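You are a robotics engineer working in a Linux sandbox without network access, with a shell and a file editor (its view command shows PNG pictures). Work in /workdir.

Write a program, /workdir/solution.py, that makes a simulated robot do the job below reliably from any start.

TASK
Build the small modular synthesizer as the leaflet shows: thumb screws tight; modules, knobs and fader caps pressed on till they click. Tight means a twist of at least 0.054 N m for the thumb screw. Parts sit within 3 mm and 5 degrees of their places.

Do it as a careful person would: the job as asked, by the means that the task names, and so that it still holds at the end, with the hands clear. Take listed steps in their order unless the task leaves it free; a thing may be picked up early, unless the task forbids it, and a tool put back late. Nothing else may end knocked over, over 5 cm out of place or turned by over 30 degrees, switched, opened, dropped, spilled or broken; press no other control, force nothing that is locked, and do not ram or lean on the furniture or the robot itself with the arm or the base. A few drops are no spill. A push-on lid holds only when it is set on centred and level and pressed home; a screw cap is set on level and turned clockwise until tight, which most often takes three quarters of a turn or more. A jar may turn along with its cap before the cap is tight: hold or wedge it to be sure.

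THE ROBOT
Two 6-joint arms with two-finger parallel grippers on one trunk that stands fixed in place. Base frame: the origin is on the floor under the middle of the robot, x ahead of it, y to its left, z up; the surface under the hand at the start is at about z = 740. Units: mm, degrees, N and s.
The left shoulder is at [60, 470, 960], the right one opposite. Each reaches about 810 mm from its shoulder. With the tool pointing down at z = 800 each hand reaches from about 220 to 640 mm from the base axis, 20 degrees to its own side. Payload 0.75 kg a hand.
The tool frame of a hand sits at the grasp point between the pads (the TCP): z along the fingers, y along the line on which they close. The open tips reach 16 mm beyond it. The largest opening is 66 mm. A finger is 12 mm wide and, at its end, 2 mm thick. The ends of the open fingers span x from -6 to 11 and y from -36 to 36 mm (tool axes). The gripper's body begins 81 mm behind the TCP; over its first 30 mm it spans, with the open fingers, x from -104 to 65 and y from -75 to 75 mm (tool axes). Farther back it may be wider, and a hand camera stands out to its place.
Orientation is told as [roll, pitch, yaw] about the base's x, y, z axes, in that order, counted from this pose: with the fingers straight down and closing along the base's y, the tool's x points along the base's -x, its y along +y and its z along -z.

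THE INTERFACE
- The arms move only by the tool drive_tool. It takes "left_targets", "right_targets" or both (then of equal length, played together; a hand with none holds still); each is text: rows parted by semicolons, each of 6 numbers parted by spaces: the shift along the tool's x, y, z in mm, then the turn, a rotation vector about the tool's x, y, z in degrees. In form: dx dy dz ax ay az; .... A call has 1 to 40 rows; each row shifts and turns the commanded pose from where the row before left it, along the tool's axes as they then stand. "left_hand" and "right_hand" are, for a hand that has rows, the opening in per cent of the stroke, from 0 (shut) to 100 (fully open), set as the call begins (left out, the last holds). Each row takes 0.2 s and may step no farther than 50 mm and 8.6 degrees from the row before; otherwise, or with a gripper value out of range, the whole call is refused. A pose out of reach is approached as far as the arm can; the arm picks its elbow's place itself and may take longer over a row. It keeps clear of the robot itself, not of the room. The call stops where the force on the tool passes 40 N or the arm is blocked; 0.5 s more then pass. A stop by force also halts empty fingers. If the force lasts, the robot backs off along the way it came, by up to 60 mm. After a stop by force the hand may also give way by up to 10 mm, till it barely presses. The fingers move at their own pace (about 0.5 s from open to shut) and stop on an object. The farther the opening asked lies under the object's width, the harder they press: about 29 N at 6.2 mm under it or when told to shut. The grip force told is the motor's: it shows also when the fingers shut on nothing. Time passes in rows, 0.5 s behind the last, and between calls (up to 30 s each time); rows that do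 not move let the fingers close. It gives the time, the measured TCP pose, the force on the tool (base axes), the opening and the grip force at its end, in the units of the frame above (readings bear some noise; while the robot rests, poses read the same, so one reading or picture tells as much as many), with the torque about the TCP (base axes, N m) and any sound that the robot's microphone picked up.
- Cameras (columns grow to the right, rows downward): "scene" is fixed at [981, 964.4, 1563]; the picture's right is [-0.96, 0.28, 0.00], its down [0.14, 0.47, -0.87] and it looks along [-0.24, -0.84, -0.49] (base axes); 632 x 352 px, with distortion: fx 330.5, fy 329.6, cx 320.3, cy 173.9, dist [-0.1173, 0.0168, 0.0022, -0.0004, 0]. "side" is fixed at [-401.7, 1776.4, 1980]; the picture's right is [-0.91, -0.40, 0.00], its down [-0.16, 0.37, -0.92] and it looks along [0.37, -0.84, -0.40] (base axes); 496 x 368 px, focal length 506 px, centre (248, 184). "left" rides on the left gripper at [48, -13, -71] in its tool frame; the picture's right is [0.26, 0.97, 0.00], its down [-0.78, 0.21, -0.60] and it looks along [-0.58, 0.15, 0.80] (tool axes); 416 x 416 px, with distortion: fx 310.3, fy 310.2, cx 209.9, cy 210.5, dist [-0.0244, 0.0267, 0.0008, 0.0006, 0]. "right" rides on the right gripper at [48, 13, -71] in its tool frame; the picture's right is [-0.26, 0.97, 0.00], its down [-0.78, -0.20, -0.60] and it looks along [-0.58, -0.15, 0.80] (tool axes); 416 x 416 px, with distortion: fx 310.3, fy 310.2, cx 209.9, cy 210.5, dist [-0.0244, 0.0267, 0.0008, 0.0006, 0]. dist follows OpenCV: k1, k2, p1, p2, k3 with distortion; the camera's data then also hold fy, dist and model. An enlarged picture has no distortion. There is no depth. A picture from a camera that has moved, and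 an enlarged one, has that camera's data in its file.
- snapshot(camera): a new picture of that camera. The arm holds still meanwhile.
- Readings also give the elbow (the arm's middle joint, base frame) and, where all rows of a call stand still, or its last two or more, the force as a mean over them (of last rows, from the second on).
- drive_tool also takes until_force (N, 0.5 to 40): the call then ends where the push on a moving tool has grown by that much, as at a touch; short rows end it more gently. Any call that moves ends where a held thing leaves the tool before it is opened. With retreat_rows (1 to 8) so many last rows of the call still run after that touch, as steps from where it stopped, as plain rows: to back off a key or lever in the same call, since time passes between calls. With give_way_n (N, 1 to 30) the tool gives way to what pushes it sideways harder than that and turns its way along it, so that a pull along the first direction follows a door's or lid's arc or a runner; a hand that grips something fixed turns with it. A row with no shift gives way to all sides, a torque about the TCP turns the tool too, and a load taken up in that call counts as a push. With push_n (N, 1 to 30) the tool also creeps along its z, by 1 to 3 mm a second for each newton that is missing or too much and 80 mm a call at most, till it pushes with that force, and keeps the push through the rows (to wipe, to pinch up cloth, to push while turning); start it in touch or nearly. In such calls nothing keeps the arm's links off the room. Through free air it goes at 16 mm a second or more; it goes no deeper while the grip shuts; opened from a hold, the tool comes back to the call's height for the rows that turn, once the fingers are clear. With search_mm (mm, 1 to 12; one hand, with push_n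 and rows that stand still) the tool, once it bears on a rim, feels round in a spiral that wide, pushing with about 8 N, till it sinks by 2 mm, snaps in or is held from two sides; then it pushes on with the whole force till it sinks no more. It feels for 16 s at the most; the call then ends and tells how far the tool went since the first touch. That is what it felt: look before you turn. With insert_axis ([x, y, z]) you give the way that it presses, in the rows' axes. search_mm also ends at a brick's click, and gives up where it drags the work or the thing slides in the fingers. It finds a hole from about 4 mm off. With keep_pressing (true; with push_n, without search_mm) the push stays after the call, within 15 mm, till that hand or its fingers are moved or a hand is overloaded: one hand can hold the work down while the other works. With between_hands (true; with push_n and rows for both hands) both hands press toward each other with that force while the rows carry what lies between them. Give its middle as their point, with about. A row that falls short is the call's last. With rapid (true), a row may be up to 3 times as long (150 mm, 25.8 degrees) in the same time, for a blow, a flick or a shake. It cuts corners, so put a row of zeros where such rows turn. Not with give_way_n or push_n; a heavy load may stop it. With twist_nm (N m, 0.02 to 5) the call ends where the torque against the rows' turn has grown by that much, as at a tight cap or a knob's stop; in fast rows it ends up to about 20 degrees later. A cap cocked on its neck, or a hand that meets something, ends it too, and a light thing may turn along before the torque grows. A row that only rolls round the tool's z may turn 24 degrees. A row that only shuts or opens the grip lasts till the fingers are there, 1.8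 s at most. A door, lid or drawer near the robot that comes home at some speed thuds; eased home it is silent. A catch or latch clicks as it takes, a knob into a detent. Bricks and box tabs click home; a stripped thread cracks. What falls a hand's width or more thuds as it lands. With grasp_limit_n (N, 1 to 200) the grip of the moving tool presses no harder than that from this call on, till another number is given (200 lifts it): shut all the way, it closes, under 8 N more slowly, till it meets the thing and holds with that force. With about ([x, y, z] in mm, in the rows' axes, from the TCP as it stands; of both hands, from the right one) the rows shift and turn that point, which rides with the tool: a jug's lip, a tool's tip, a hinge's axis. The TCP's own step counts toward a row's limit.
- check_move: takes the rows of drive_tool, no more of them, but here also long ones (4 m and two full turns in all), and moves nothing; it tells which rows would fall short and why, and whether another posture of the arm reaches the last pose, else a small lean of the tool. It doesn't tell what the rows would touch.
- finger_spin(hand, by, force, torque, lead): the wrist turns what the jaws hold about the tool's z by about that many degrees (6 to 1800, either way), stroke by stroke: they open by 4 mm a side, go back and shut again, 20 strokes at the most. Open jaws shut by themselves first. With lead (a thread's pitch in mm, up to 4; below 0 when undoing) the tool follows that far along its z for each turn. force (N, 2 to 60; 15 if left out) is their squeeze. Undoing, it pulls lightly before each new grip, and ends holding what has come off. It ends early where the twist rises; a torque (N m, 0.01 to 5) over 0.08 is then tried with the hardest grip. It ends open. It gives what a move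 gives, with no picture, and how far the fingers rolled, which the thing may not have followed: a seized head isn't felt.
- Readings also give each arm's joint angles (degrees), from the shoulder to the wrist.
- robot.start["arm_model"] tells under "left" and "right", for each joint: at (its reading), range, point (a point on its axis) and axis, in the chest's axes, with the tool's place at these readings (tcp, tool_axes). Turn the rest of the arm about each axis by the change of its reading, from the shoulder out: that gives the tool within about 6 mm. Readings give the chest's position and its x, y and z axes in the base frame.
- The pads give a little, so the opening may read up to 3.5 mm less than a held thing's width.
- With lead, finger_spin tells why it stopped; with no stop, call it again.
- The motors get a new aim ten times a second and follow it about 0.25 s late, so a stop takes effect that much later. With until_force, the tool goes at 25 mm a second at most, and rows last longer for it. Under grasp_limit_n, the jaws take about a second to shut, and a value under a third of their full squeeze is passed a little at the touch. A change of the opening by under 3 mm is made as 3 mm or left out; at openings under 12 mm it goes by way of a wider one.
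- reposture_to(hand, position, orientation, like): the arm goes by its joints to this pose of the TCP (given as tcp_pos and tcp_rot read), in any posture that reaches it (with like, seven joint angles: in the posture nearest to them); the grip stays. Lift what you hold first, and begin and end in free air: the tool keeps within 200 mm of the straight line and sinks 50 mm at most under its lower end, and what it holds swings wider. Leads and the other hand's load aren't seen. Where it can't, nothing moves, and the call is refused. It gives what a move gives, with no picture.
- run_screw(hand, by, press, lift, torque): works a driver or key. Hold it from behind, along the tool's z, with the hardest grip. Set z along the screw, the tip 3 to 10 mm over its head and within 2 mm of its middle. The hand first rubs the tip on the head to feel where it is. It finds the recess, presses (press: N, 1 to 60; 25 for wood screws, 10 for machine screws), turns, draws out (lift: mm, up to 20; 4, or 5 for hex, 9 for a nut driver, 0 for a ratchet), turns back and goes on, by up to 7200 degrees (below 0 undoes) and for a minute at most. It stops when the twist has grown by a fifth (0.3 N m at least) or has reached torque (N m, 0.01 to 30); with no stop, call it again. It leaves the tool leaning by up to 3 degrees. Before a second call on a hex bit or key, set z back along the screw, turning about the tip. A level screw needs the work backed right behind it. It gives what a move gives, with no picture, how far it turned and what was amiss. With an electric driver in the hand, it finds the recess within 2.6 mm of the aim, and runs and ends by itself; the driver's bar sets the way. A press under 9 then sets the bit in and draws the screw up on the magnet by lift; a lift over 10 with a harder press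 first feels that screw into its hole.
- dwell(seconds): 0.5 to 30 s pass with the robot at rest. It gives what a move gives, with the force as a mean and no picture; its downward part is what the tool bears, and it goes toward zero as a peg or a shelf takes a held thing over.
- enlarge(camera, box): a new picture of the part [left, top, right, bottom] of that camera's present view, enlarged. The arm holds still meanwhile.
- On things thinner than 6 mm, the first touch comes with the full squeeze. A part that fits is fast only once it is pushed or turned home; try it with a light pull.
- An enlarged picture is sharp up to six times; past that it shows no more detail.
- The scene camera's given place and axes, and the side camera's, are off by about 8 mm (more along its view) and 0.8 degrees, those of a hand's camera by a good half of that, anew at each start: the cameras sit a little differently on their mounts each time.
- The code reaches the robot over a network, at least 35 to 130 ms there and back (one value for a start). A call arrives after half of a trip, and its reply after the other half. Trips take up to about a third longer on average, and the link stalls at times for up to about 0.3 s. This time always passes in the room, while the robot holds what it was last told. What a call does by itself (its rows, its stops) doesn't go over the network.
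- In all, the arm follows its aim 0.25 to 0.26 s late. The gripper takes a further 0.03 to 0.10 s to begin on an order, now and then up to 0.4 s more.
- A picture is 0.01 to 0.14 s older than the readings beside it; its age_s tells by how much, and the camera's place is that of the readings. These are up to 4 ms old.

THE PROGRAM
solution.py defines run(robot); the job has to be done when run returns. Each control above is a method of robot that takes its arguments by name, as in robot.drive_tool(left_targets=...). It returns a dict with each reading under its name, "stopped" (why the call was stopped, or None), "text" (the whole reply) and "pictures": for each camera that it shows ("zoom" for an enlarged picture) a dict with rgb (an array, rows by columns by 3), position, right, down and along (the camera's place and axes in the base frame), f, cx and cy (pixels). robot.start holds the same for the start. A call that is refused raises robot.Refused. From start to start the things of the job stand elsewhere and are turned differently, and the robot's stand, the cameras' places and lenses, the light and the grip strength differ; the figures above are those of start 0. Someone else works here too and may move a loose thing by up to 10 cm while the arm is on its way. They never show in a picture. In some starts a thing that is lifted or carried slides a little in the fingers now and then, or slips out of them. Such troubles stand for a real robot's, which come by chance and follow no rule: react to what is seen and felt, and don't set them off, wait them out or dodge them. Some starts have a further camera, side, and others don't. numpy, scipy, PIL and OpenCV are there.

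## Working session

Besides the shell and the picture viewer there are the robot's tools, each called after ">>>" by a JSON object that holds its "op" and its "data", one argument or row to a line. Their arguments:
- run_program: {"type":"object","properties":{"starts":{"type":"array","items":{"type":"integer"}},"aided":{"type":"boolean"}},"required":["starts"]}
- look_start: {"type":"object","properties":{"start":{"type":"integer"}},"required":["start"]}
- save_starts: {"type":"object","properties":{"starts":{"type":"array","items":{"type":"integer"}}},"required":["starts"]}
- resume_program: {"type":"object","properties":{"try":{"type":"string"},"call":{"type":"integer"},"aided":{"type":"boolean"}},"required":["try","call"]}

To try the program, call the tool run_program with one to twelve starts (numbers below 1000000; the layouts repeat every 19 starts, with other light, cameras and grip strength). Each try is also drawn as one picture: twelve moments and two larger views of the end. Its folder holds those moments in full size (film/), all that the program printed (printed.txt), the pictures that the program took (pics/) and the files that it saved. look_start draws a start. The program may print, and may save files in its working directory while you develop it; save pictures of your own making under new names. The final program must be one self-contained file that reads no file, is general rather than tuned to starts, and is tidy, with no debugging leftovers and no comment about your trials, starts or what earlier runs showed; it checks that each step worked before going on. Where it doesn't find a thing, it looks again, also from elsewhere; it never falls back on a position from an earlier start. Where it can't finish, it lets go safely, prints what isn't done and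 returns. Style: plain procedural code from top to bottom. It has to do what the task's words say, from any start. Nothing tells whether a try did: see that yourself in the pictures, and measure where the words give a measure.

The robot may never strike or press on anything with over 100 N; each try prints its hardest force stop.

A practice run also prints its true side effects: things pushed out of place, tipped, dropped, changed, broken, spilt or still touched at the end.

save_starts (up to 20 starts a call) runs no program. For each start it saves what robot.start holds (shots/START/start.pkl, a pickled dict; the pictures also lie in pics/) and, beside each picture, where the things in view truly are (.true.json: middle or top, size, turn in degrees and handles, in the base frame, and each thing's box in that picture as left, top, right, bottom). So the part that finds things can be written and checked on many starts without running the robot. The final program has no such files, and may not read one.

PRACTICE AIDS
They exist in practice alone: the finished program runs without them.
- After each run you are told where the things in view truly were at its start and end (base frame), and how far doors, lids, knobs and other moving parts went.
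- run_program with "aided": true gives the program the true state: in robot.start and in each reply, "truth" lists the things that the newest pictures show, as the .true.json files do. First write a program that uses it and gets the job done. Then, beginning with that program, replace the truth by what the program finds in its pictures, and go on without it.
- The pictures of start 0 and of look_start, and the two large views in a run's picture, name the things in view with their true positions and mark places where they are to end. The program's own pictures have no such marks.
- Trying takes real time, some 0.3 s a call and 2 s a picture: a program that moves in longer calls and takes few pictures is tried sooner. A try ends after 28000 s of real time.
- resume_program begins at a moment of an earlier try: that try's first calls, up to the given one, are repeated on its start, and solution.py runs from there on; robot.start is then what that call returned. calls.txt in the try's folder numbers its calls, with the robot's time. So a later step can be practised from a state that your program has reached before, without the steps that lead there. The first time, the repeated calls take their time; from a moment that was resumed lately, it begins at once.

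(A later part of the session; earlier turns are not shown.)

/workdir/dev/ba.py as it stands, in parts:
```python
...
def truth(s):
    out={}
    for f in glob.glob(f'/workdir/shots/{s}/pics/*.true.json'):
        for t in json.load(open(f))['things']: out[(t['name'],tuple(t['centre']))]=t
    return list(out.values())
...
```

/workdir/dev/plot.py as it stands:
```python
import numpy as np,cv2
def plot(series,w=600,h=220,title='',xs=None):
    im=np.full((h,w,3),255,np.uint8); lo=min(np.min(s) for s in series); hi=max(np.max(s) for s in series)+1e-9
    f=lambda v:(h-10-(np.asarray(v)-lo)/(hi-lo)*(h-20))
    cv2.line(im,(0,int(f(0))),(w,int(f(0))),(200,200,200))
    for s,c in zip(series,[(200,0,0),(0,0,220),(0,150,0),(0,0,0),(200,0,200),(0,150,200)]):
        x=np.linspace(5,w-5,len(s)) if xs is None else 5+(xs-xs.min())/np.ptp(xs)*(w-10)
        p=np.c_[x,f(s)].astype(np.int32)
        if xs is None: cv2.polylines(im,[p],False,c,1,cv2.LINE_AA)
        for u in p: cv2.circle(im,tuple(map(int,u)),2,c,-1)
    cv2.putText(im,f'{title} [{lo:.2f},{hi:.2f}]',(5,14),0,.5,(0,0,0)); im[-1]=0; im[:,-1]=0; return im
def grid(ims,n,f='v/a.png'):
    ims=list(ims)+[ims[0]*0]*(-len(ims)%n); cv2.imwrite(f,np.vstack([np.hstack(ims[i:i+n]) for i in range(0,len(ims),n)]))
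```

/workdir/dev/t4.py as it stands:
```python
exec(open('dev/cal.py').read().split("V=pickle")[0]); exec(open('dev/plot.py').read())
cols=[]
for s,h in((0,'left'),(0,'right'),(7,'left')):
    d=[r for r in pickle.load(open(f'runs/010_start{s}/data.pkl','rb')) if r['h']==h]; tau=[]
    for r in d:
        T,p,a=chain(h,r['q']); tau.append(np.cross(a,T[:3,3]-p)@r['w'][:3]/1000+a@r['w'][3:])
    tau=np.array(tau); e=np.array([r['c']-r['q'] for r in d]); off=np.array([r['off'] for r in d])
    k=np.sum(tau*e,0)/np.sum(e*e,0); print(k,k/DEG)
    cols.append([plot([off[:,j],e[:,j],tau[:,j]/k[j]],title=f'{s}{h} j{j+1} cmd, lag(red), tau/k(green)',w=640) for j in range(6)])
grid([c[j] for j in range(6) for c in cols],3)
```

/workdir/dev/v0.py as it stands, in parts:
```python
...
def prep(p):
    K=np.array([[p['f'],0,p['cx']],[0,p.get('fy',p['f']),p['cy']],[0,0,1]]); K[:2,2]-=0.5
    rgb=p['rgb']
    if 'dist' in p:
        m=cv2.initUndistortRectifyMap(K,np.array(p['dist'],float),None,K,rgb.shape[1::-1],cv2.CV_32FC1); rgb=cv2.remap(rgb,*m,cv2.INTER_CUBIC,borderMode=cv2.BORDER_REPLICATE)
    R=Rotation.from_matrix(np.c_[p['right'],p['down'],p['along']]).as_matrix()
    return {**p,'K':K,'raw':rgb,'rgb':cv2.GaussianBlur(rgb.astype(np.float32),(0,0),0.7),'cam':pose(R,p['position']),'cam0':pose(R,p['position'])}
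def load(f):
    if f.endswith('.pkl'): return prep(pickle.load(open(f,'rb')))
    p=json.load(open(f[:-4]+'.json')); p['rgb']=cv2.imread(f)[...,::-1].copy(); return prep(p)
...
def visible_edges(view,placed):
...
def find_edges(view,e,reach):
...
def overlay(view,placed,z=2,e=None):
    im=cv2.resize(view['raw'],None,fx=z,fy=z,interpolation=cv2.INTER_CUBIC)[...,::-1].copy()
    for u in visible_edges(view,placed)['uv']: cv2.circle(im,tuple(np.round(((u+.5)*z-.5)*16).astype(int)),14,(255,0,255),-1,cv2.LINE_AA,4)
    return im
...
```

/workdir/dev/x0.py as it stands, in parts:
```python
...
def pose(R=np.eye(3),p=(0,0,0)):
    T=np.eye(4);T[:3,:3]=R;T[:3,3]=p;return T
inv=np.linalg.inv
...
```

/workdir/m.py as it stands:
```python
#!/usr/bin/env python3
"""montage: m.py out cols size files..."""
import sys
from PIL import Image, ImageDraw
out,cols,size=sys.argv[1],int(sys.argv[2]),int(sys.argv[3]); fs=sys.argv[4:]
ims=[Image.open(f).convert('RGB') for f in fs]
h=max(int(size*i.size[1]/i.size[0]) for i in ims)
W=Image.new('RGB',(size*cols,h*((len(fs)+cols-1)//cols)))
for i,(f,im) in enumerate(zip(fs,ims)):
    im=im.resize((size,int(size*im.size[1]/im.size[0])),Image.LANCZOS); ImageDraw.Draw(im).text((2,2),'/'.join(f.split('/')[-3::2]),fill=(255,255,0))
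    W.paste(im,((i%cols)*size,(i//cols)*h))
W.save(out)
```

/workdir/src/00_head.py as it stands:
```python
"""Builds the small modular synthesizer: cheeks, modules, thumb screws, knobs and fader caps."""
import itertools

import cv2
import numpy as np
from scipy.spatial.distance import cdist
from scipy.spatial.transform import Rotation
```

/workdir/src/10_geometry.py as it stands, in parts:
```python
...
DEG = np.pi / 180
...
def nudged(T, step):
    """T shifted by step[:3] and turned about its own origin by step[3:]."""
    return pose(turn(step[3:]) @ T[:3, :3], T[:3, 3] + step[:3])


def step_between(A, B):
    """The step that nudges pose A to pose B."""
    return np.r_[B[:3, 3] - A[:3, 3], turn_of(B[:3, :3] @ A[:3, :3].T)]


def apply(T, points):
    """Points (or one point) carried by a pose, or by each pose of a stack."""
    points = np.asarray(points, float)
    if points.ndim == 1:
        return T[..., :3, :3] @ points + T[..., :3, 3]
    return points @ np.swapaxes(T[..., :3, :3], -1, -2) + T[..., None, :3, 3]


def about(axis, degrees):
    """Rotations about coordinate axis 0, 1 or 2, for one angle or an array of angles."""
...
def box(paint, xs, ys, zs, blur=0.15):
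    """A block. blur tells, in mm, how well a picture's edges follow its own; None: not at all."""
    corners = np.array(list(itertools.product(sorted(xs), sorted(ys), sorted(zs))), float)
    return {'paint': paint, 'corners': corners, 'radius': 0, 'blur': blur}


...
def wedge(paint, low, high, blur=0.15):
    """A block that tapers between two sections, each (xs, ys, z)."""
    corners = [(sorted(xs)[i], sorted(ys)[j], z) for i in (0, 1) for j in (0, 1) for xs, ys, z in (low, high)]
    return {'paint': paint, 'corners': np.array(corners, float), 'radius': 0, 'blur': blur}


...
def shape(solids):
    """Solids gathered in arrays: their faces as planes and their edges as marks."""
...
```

View /workdir/v/a.png

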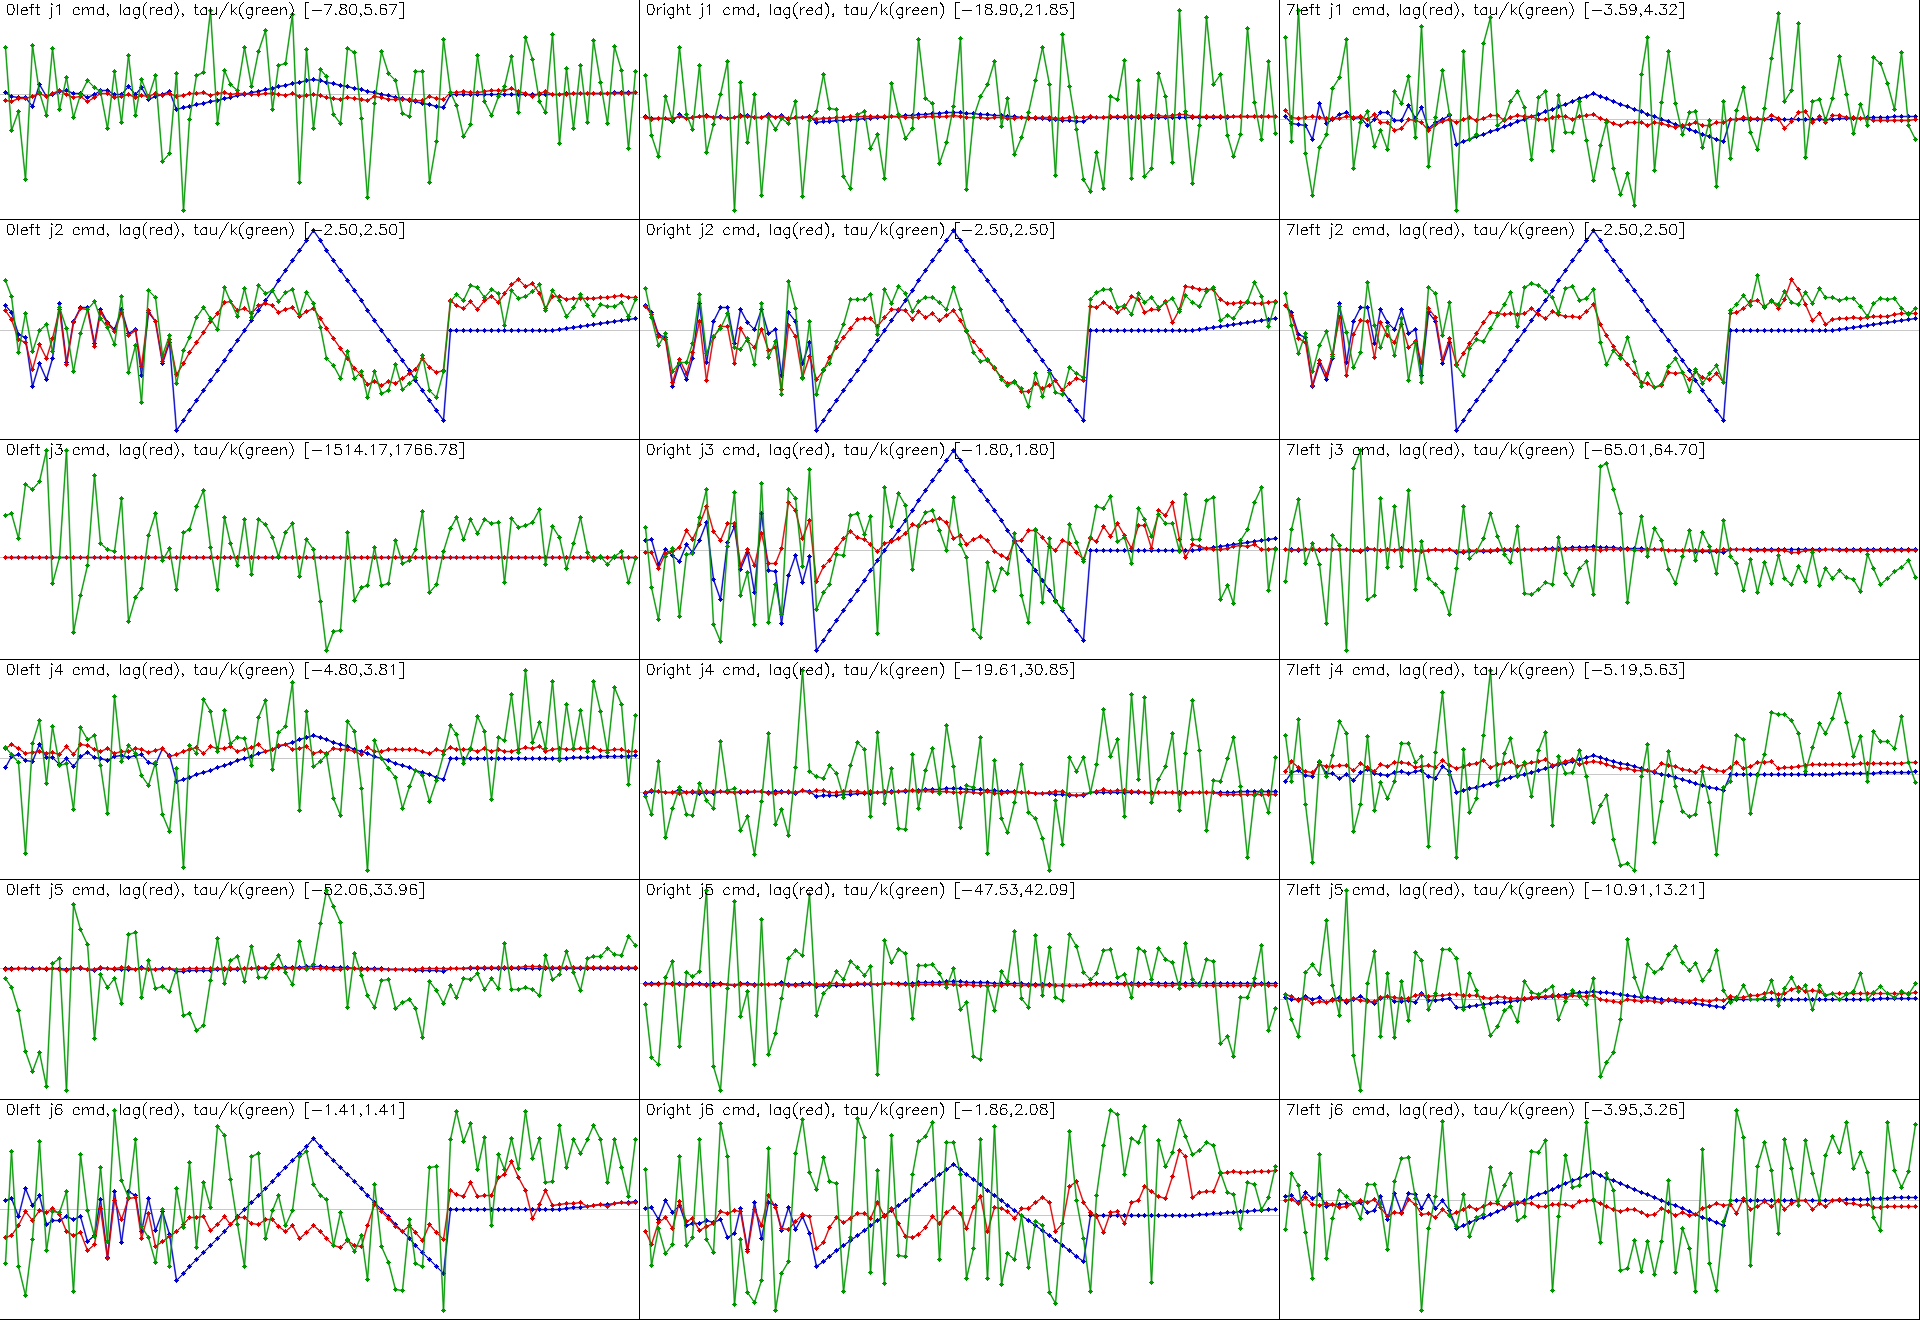

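```bash
cd /workdir && sed -i 's/plot(\[off\[:,j\],e\[:,j\],tau\[:,j\]\/k\[j\]\]/plot([off[:,j]*.2,e[:,j],-tau[:,j]\/[2,2.5,2,1,1,.5][j]]/' dev/t4.py && python3 dev/t4.py; python3 -c "
import pickle
print(pickle.load(open('runs/010_start0/data.pkl','rb'))[60]['text'])"
```

```text
[-0.1  -1.45 -0.   -0.07  0.05 -0.05] [ -5.79 -83.35  -0.12  -4.27   2.78  -2.89]
[ 0.04 -1.8  -1.45 -0.01 -0.03 -0.06] [   2.14 -103.08  -82.81   -0.51   -1.61   -3.22]
[-0.13 -1.65  0.05 -0.05 -0.19 -0.02] [ -7.25 -94.27   3.13  -2.88 -11.07  -1.04]
time: 41.0
left_tcp_pos: [432.3, 159.2, 916.9]
left_tcp_rot: [-1.5, -3.0, -29.8]
left_ft_force: [-0.8, -0.9, 0.4]
left_mean force: [0.18, -0.44, 0.81]
left_moment: [-0.09, -0.24, 0.01]
left_gripper_width: 66.0
left_grip_force: 0.0
left_joint angles: [39.5, 26.4, 0.0, 80.3, 1.0, 70.2, 9.2]
left_elbow: [204.1, 351.0, 1201.9]
right_tcp_pos: [571.2, -223.0, 921.6]
right_tcp_rot: [-1.3, -33.0, 30.7]
right_ft_force: [0.3, -0.9, 2.3]
right_mean force: [1.32, 0.01, 2.06]
right_moment: [0.05, -0.03, -0.01]
right_gripper_width: 66.0
right_grip_force: 0.1
right_joint angles: [25.2, 25.4, 0.0, 87.3, 2.9, 34.4, -7.1]
right_elbow: [224.9, -392.0, 1205.0]
left joints allow a turn about the tool's z of: [180.0, -160.0]
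right joints allow a turn about the tool's z of: [180.0, -160.0]
chest position: [0.1, -0.1, 959.9]
chest axes: [[1.0, 0.0, 0.0], [0.0, 1.0, 0.0], [0.0, 0.0, 1.0]]
```

View /workdir/v/a.png

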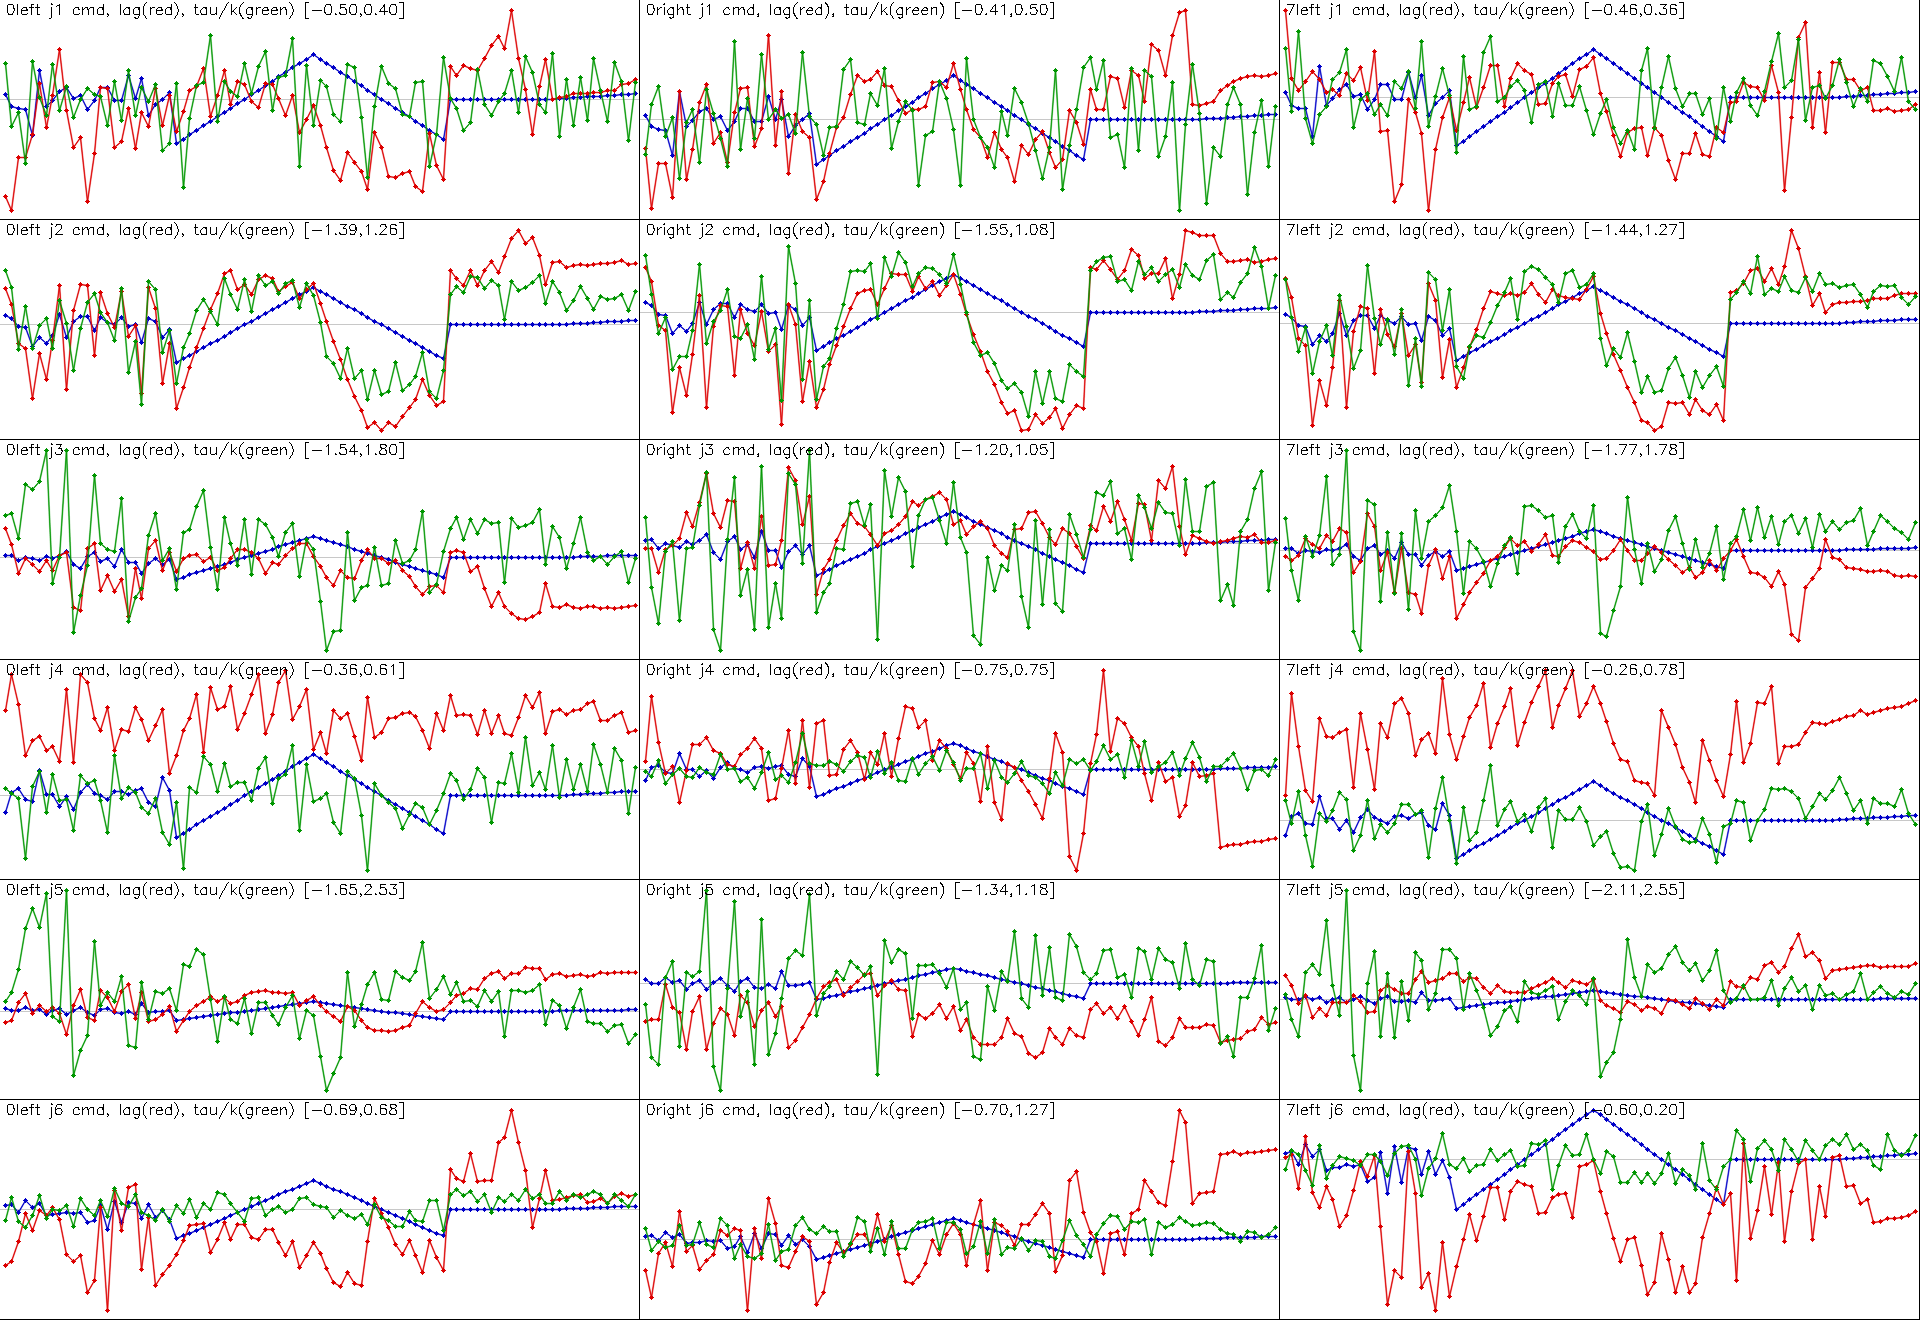

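```bash
cd /workdir
python3 - <<'E'
__name__='x'; exec(open('/workdir/dev/ba.py').read())
SL,SR=np.array([60,470.]),np.array([60,-470.])
for s in range(19):
    T=truth(s); c=[t for t in T if t['name'].endswith('case')][0]; C=pose(about(2,c['yaw']),c['centre'])
    xs=np.array([-98,-44,5,54,103.]); P=lambda y:apply(C,np.c_[xs,xs*0+y,xs*0])[:,:2]
    d=lambda p,S:norm(p-S,axis=1).round().astype(int)
    f=lambda n:[(int(t['centre'][0]),int(t['centre'][1]),int(t['yaw']),t['tilt']) for t in T if n in t['name']]
    print(s,f('case')[0][:3],'scrL',d(P(-57),SL),'scrR',d(P(-57),SR),'hdlL',d(P(53),SL),'knR',d(P(20),SR)[0],'brd',[b[:2] for b in f('board')],'wh',[b[:3] for b in f('output')],'env',f('envel'),'ch',f('cheek')[1:])
E
```

```text
0 (456, 41, -92) scrL [475 513 549 587 627] scrR [700 653 611 570 530] hdlL [562 594 626 659 695] knR 739 brd [(380, -255)] wh [(398, 330, 0)] env [(526, 330, 0, 0)] ch [(498, -255, 0, 0)]
1 (474, 35, -78) scrL [487 534 577 621 666] scrR [679 640 606 575 546] hdlL [553 595 634 674 716] knR 733 brd [] wh [(498, 310, 0)] env [(626, 310, 0, 0)] ch [(694, -315, -9, 0)]
2 (520, 35, -74) scrL [520 567 611 655 700] scrR [695 661 632 606 583] hdlL [584 626 666 707 749] knR 755 brd [] wh [(498, 329, 1)] env [(625, 332, 1, 0)] ch [(680, -264, 104, 4)]
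3 (426, -7, -100) scrL [494 530 564 601 639] scrR [657 606 561 516 472] hdlL [584 614 644 677 711] knR 687 brd [] wh [(446, 300, 7)] env [(629, 380, -11, 0)] ch [(631, -373, -26, 0)]
4 (446, -76, -93) scrL [557 599 639 680 722] scrR [597 552 512 473 437] hdlL [633 670 706 744 783] knR 640 brd [] wh [(403, 249, 8)] env [(530, 267, 8, 0)] ch [(568, -396, -149, 0)]
5 (451, 83, -80) scrL [437 482 524 567 611] scrR [714 672 634 599 565] hdlL [511 549 586 625 665] knR 762 brd [] wh [(454, 351, 1)] env [(642, 443, 179, 8)] ch [(630, -243, -20, 0)]
6 (443, 78, -84) scrL [436 478 519 561 603] scrR [713 668 629 590 554] hdlL [514 551 586 623 662] knR 757 brd [] wh [(398, 360, 0)] env [(616, 388, 16, 8)] ch [(575, -242, 131, 5)]
7 (433, 38, -81) scrL [457 504 547 592 637] scrR [668 625 587 552 518] hdlL [524 565 604 645 686] knR 716 brd [] wh [(406, 335, 5)] env [(592, 367, 155, 29)] ch [(598, -295, 0, 88)]
8 (433, 43, -99) scrL [462 495 528 563 600] scrR [702 651 606 561 517] hdlL [556 583 612 642 675] knR 731 brd [] wh [(392, 321, -7)] env [(599, 339, 128, 8)] ch [(545, -314, 152, 9)]
9 (492, 144, -87) scrL [436 469 502 538 576] scrR [800 754 713 673 635] hdlL [530 558 586 617 650] knR 841 brd [] wh [(444, 409, 3)] env [(596, 512, -88, 8)] ch [(621, -158, 15, 0)]
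10 (420, 124, -91) scrL [392 428 463 500 540] scrR [757 708 663 620 577] hdlL [484 513 543 575 610] knR 790 brd [] wh [(447, 460, -6)] env [(644, 466, 111, 8)] ch [(624, -80, 0, 0)]
11 (460, 87, -94) scrL [449 482 515 550 587] scrR [746 697 653 610 568] hdlL [543 570 598 629 662] knR 780 brd [] wh [(398, 360, 0)] env [(526, 360, 0, 0)] ch [(560, -196, -1, 90)]
12 (450, 23, -82) scrL [480 526 569 612 657] scrR [664 622 585 550 517] hdlL [549 589 628 668 709] knR 713 brd [(380, -255)] wh [(402, 352, -8)] env [(528, 334, -8, 0)] ch [(591, -272, -152, 0)]
13 (419, -81, -90) scrL [544 590 633 676 720] scrR [573 528 489 451 416] hdlL [612 653 692 732 773] knR 617 brd [] wh [(444, 252, 9)] env [(630, 339, -142, 8)] ch [(635, -302, -178, 0)]
14 (399, -8, -116) scrL [493 515 539 567 597] scrR [663 610 561 512 463] hdlL [596 615 635 659 685] knR 673 brd [] wh [(395, 274, 6)] env [(597, 352, 147, 8)] ch [(556, -353, -128, 6)]
15 (542, -68, -103) scrL [621 650 680 711 744] scrR [679 632 591 550 511] hdlL [718 743 769 797 827] knR 719 brd [] wh [(499, 185, -2)] env [(627, 181, -2, 0)] ch [(668, -433, -149, 0)]
16 (498, -10, -97) scrL [544 578 611 646 683] scrR [688 641 599 558 519] hdlL [636 665 694 725 758] knR 727 brd [(430, -305)] wh [(452, 275, 4)] env [(580, 284, 4, 0)] ch [(652, -310, -162, 0)]
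17 (420, -11, -97) scrL [491 530 567 605 646] scrR [645 596 552 508 466] hdlL [577 610 642 676 713] knR 678 brd [] wh [(395, 297, 15)] env [(519, 330, 15, 0)] ch [(571, -286, -9, 90)]
18 (468, 84, -71) scrL [448 497 542 588 634] scrR [706 670 639 611 585] hdlL [508 551 592 634 677] knR 763 brd [] wh [(458, 339, 0)] env [(649, 358, 90, 14)] ch [(548, -272, -179, 0)]
```

```bash
cd /workdir
python3 m.py v/a.png 5 384 runs/003_start0/pics/016_right.png runs/004_start{1..9}/pics/002_right.png runs/005_start{10..18}/pics/002_right.png
```

```text
(no output)
```

View /workdir/v/a.png

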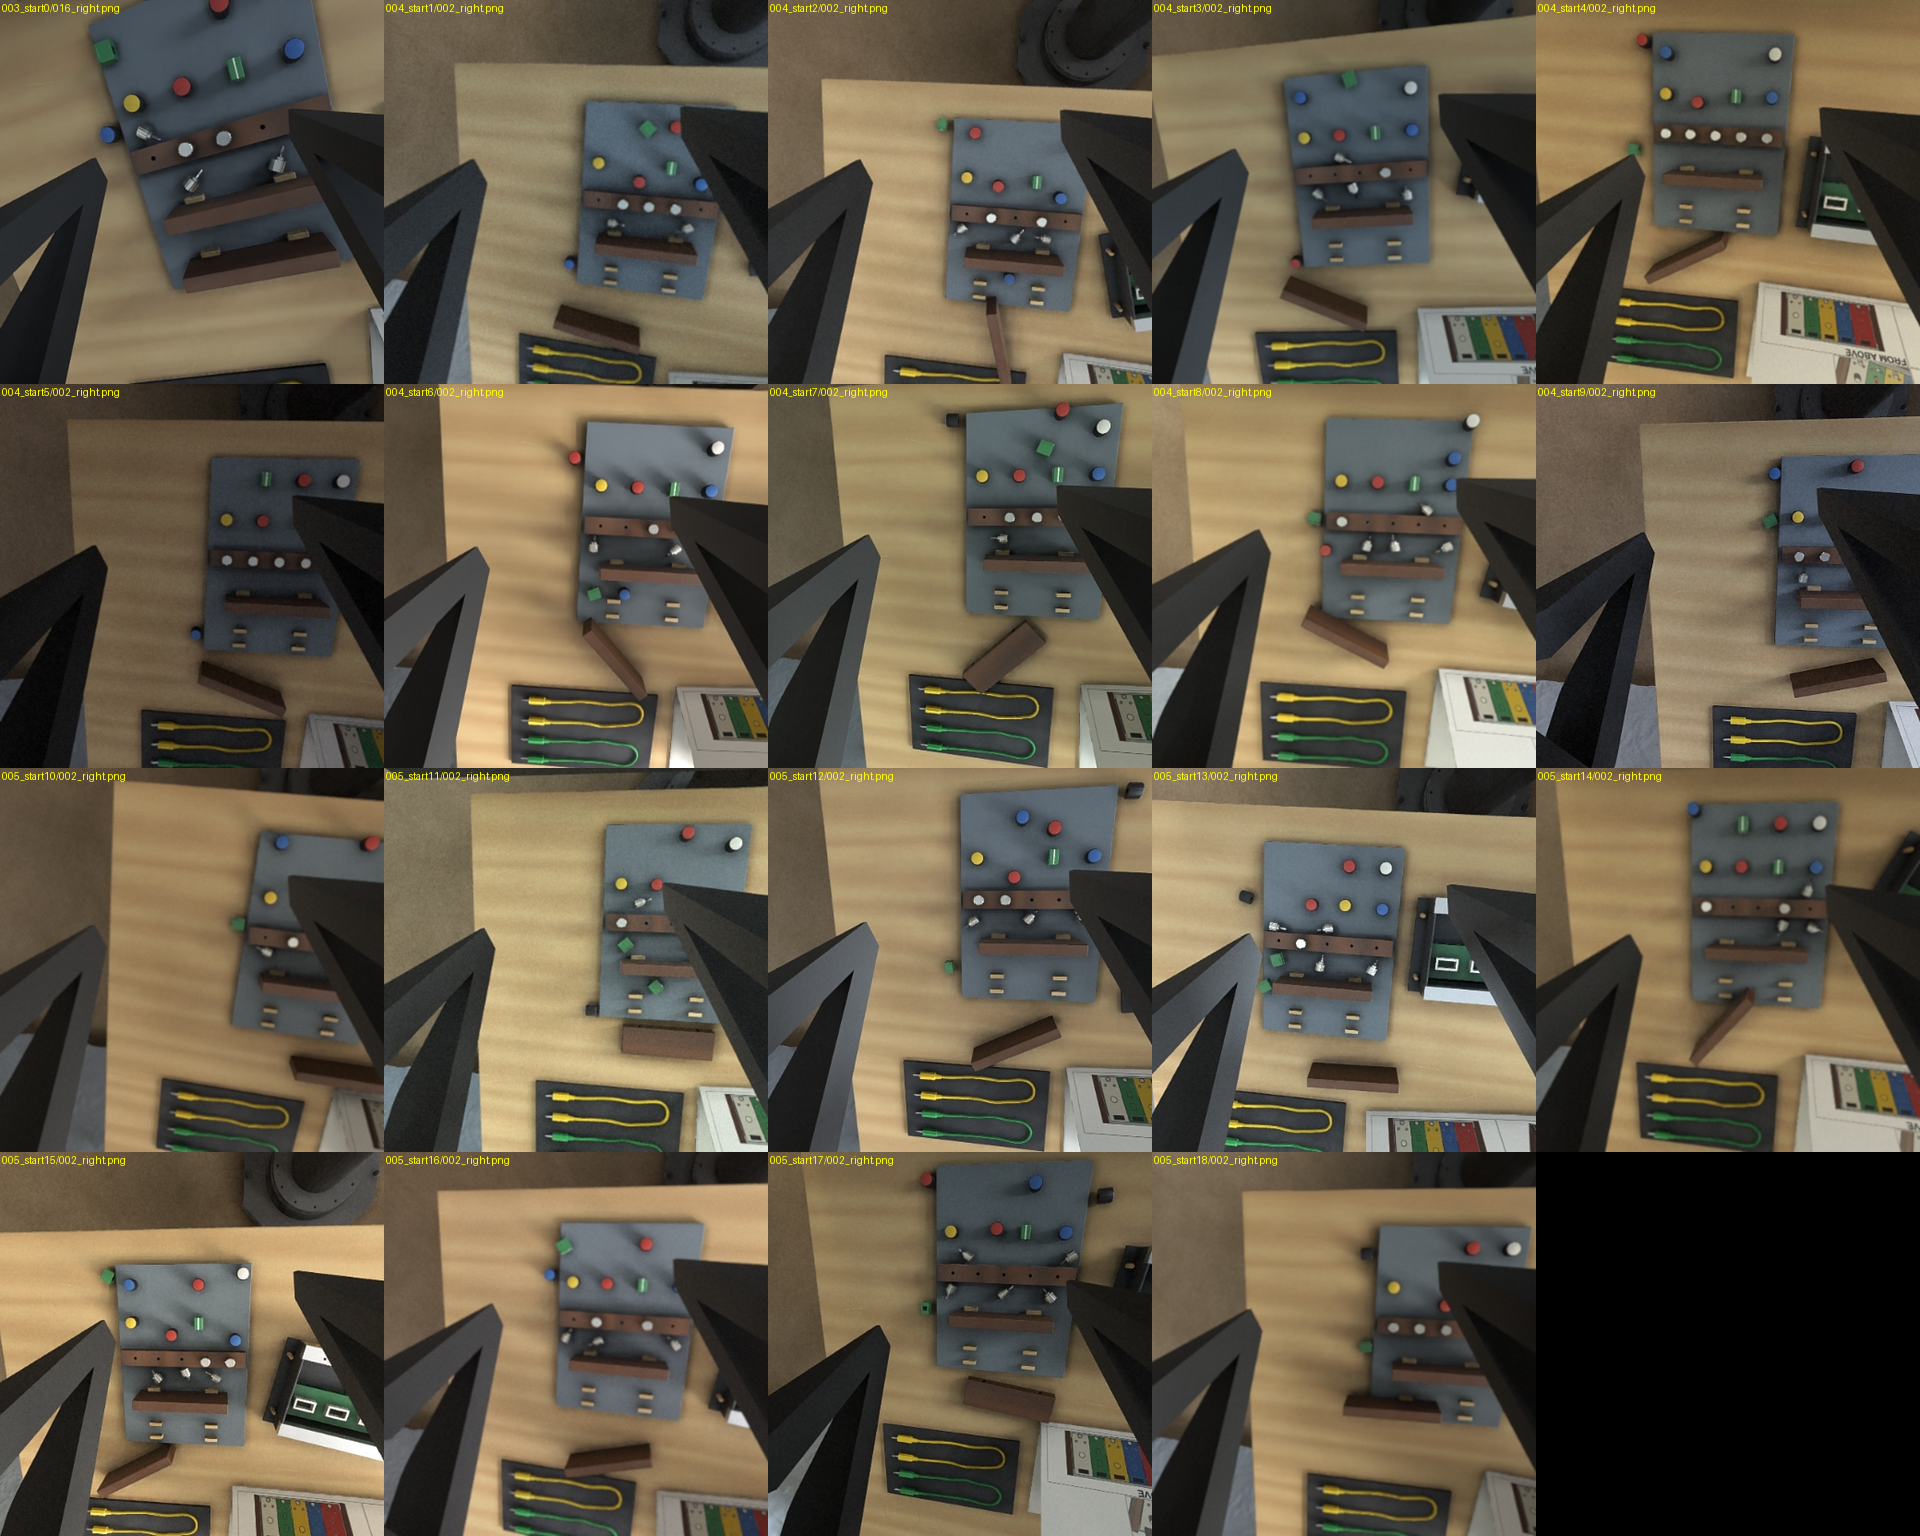

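```bash
cd /workdir && cat > dev/f2.py <<'E'
exec(open('dev/v0.py').read())
import sys
np.set_printoptions(precision=2,suppress=True,linewidth=200)
G=float(sys.argv[1])
V=[]
for n in(43,38,39,40):
    v=load(f'runs/006_start0/p{n:03d}.pkl'); v['cam']=inv(v['tool'])@v['cam']; v['id']=0; V.append(v)
for s in range(20):
    st=pickle.load(open(f'shots/{s}/start.pkl','rb'))
    for k,h in enumerate(('right','left')):
        v=prep(st['pictures'][h]); r,p,y=st[h+'_tcp_rot']; T=pose(about(2,y)@about(1,p)@about(0,r)@np.diag([-1.,1,-1]),st[h+'_tcp_pos'])
        v['cam']=inv(T)@v['cam']; v['id']=2*s+k; v['width']=st[h+'_gripper_width']; V.append(v)
print(np.array([v['cam'][:3,3] for v in V[4::2]]).std(0),np.mean([v['cam'] for v in V[4::2]],0).round(4).tolist(),np.mean([v['cam'] for v in V[5::2]],0).round(4).tolist(),[(v['f'],v['cx']) for v in V[4:12]])
C0={v['id']:v['cam'] for v in V}; C=dict(C0)
x=np.array([0,9,0,2,16.5,-9,20,6,30.])
def mod(x): return [shape([wedge('finger',((x[5],x[6]),(s*x[7],s*x[8]),-36),((x[0],x[1]),(s*x[2],s*x[3]),x[4]),.1),box('finger',(-8,30),(s*9,s*55),(-80,-36),None)]) for s in(-1,1)]
BG=shape([box('table',(-3000,3000),(-3000,3000),(300,310),None)])
def pl(M,v): return [(BG,pose())]+[(m,pose(at=(0,s*v['width']/2,0))) for m,s in zip(M,(-1,1))]
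def pts(M,v,e): p=pl(M,v); return np.array([apply(p[o][1],p[o][0]['marks'][m,:3]) for o,m in zip(e['owner'],e['mark'])])
for v in V: v['rgb']=cv2.GaussianBlur((100*(v['raw']/100)**G).astype(np.float32),(0,0),.7)
for reach in(40,30,20,12,8,5,3,3):
    M=mod(x); Md=[mod(x+1e-4*d) for d in np.eye(9)]; N=9+240; H=np.eye(N)*1e-2; b=np.zeros(N); rs=[]
    for v in V:
        v['cam']=C[v['id']]; e=visible_edges(v,pl(M,v)); at,st=find_edges(v,e,reach); k=(np.sqrt(st)/(1+(at/reach*2)**2)).argmax(1); i=np.arange(len(k)); r=at[i,k]; w=(st[i,k]>0)/(1+(r/reach*4)**2)**2*4
        P=pts(M,v,e); J=np.c_[np.array([np.sum((pts(m,v,e)-P)*e['across'],1)*1e4 for m in Md]).T,-e['across'],-np.cross(P-v['cam'][:3,3],e['across'])*DEG]*e['scale'][:,None]
        ix=np.r_[0:9,9+6*v['id']:15+6*v['id']]; H[np.ix_(ix,ix)]+=(J.T*w)@J; b[ix]+=J.T@(w*r); rs+=list(r[w>0])
    for i in C:
        ix=np.arange(9+6*i,15+6*i); p=1/np.array([2.5]*3+[.3]*3)**2; H[ix,ix]+=p; b[ix]+=p*step_between(C[i],C0[i])
    d=np.linalg.solve(H,b); x=x+d[:9]
    for i in C: C[i]=nudged(C[i],d[9+6*i:15+6*i])
    print(x,np.median(np.abs(rs)))
S=np.array([step_between(C0[i],C[i]) for i in C]); print(S[::2].mean(0),S[1::2].mean(0),S.std(0)); print(S[[0,1,7,24,25]])
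ims=[overlay(v,pl(M,v),1.2) for v in V[:8]]
cv2.imwrite('v/a.png',np.vstack([np.hstack(ims[:4]),np.hstack(ims[4:])]))
E
export OMP_NUM_THREADS=1; python3 dev/f2.py 2.2 | tail -7; python3 dev/f2.py 1
```

```text
[-11.86   3.88   1.47   1.68  31.56  -9.64  23.79   4.24  17.59] 1.1704005434315907
[ 0.06  2.17  0.27 -0.3  -0.28  0.68] [-0.06 -0.55  0.24  0.18  0.29  0.08] [1.76 1.99 2.09 0.61 0.87 0.65]
[[ 0.76 -0.18  0.8  -1.12 -1.03  0.23]
 [ 0.93 -0.83 -0.34  0.02  0.81 -0.1 ]
 [-0.33 -1.18  0.04 -0.07 -0.1   0.36]
 [-1.82  1.42  0.09 -0.73 -0.24  0.81]
 [ 3.8   0.81  3.19 -0.49 -1.17 -0.51]]
[0.84 0.21 1.36] [[-0.2563, -0.7757, -0.5767, 47.8608], [0.9666, -0.2057, -0.1529, 12.6562], [-0.0, -0.5967, 0.8025, -69.6032], [0.0, 0.0, 0.0, 1.0]] [[0.2557, -0.7758, -0.5768, 48.1], [0.9668, 0.2051, 0.1526, -12.794], [-0.0001, -0.5967, 0.8025, -71.3396], [0.0, 0.0, 0.0, 1.0]] [(310.3, 209.9), (310.3, 209.9), (310.3, 209.9), (310.3, 209.9), (310.3, 209.9), (310.3, 209.9), (310.3, 209.9), (310.3, 209.9)]
[-3.3   7.8   1.16 -0.77 21.07 -9.28 21.6   5.6  20.96] 8.904395440745944
[-6.19  6.37  0.54  1.45 24.82 -9.79 22.65  5.45 17.97] 5.702227591959062
[-7.62  5.79  1.85  0.94 26.7  -9.75 23.35  5.25 15.73] 4.059772637267313
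[-8.61  5.37  1.17  1.83 28.26 -9.36 23.67  4.96 15.36] 3.212828462172361
[-9.54  4.9   1.82  1.24 29.53 -9.05 23.84  4.72 15.77] 2.6381323642421037
[-10.27   4.51   1.47   1.71  30.7   -8.89  23.92   4.55  16.07] 1.8836133241894086
[-10.8    4.12   1.77   1.78  31.56  -8.69  23.92   4.36  16.4 ] 1.2134910365619012
[-10.84   4.1    1.77   1.76  31.39  -8.7   23.87   4.33  16.45] 1.228823590771469
[-0.08  1.97  0.72 -0.33 -0.18  0.7 ] [ 0.08 -0.7   0.25  0.22  0.19 -0.09] [1.86 2.14 2.29 0.61 0.79 0.83]
[[-0.79  0.03  2.   -0.77 -0.29  0.18]
 [ 0.6  -0.43  1.84  0.03  0.66 -0.03]
 [ 0.12 -0.88 -0.25 -0.02 -0.11  0.39]
 [-1.39  0.79  0.18 -0.85 -0.35  0.84]
 [ 4.57 -0.01 -4.66  0.64 -0.75 -2.01]]
```

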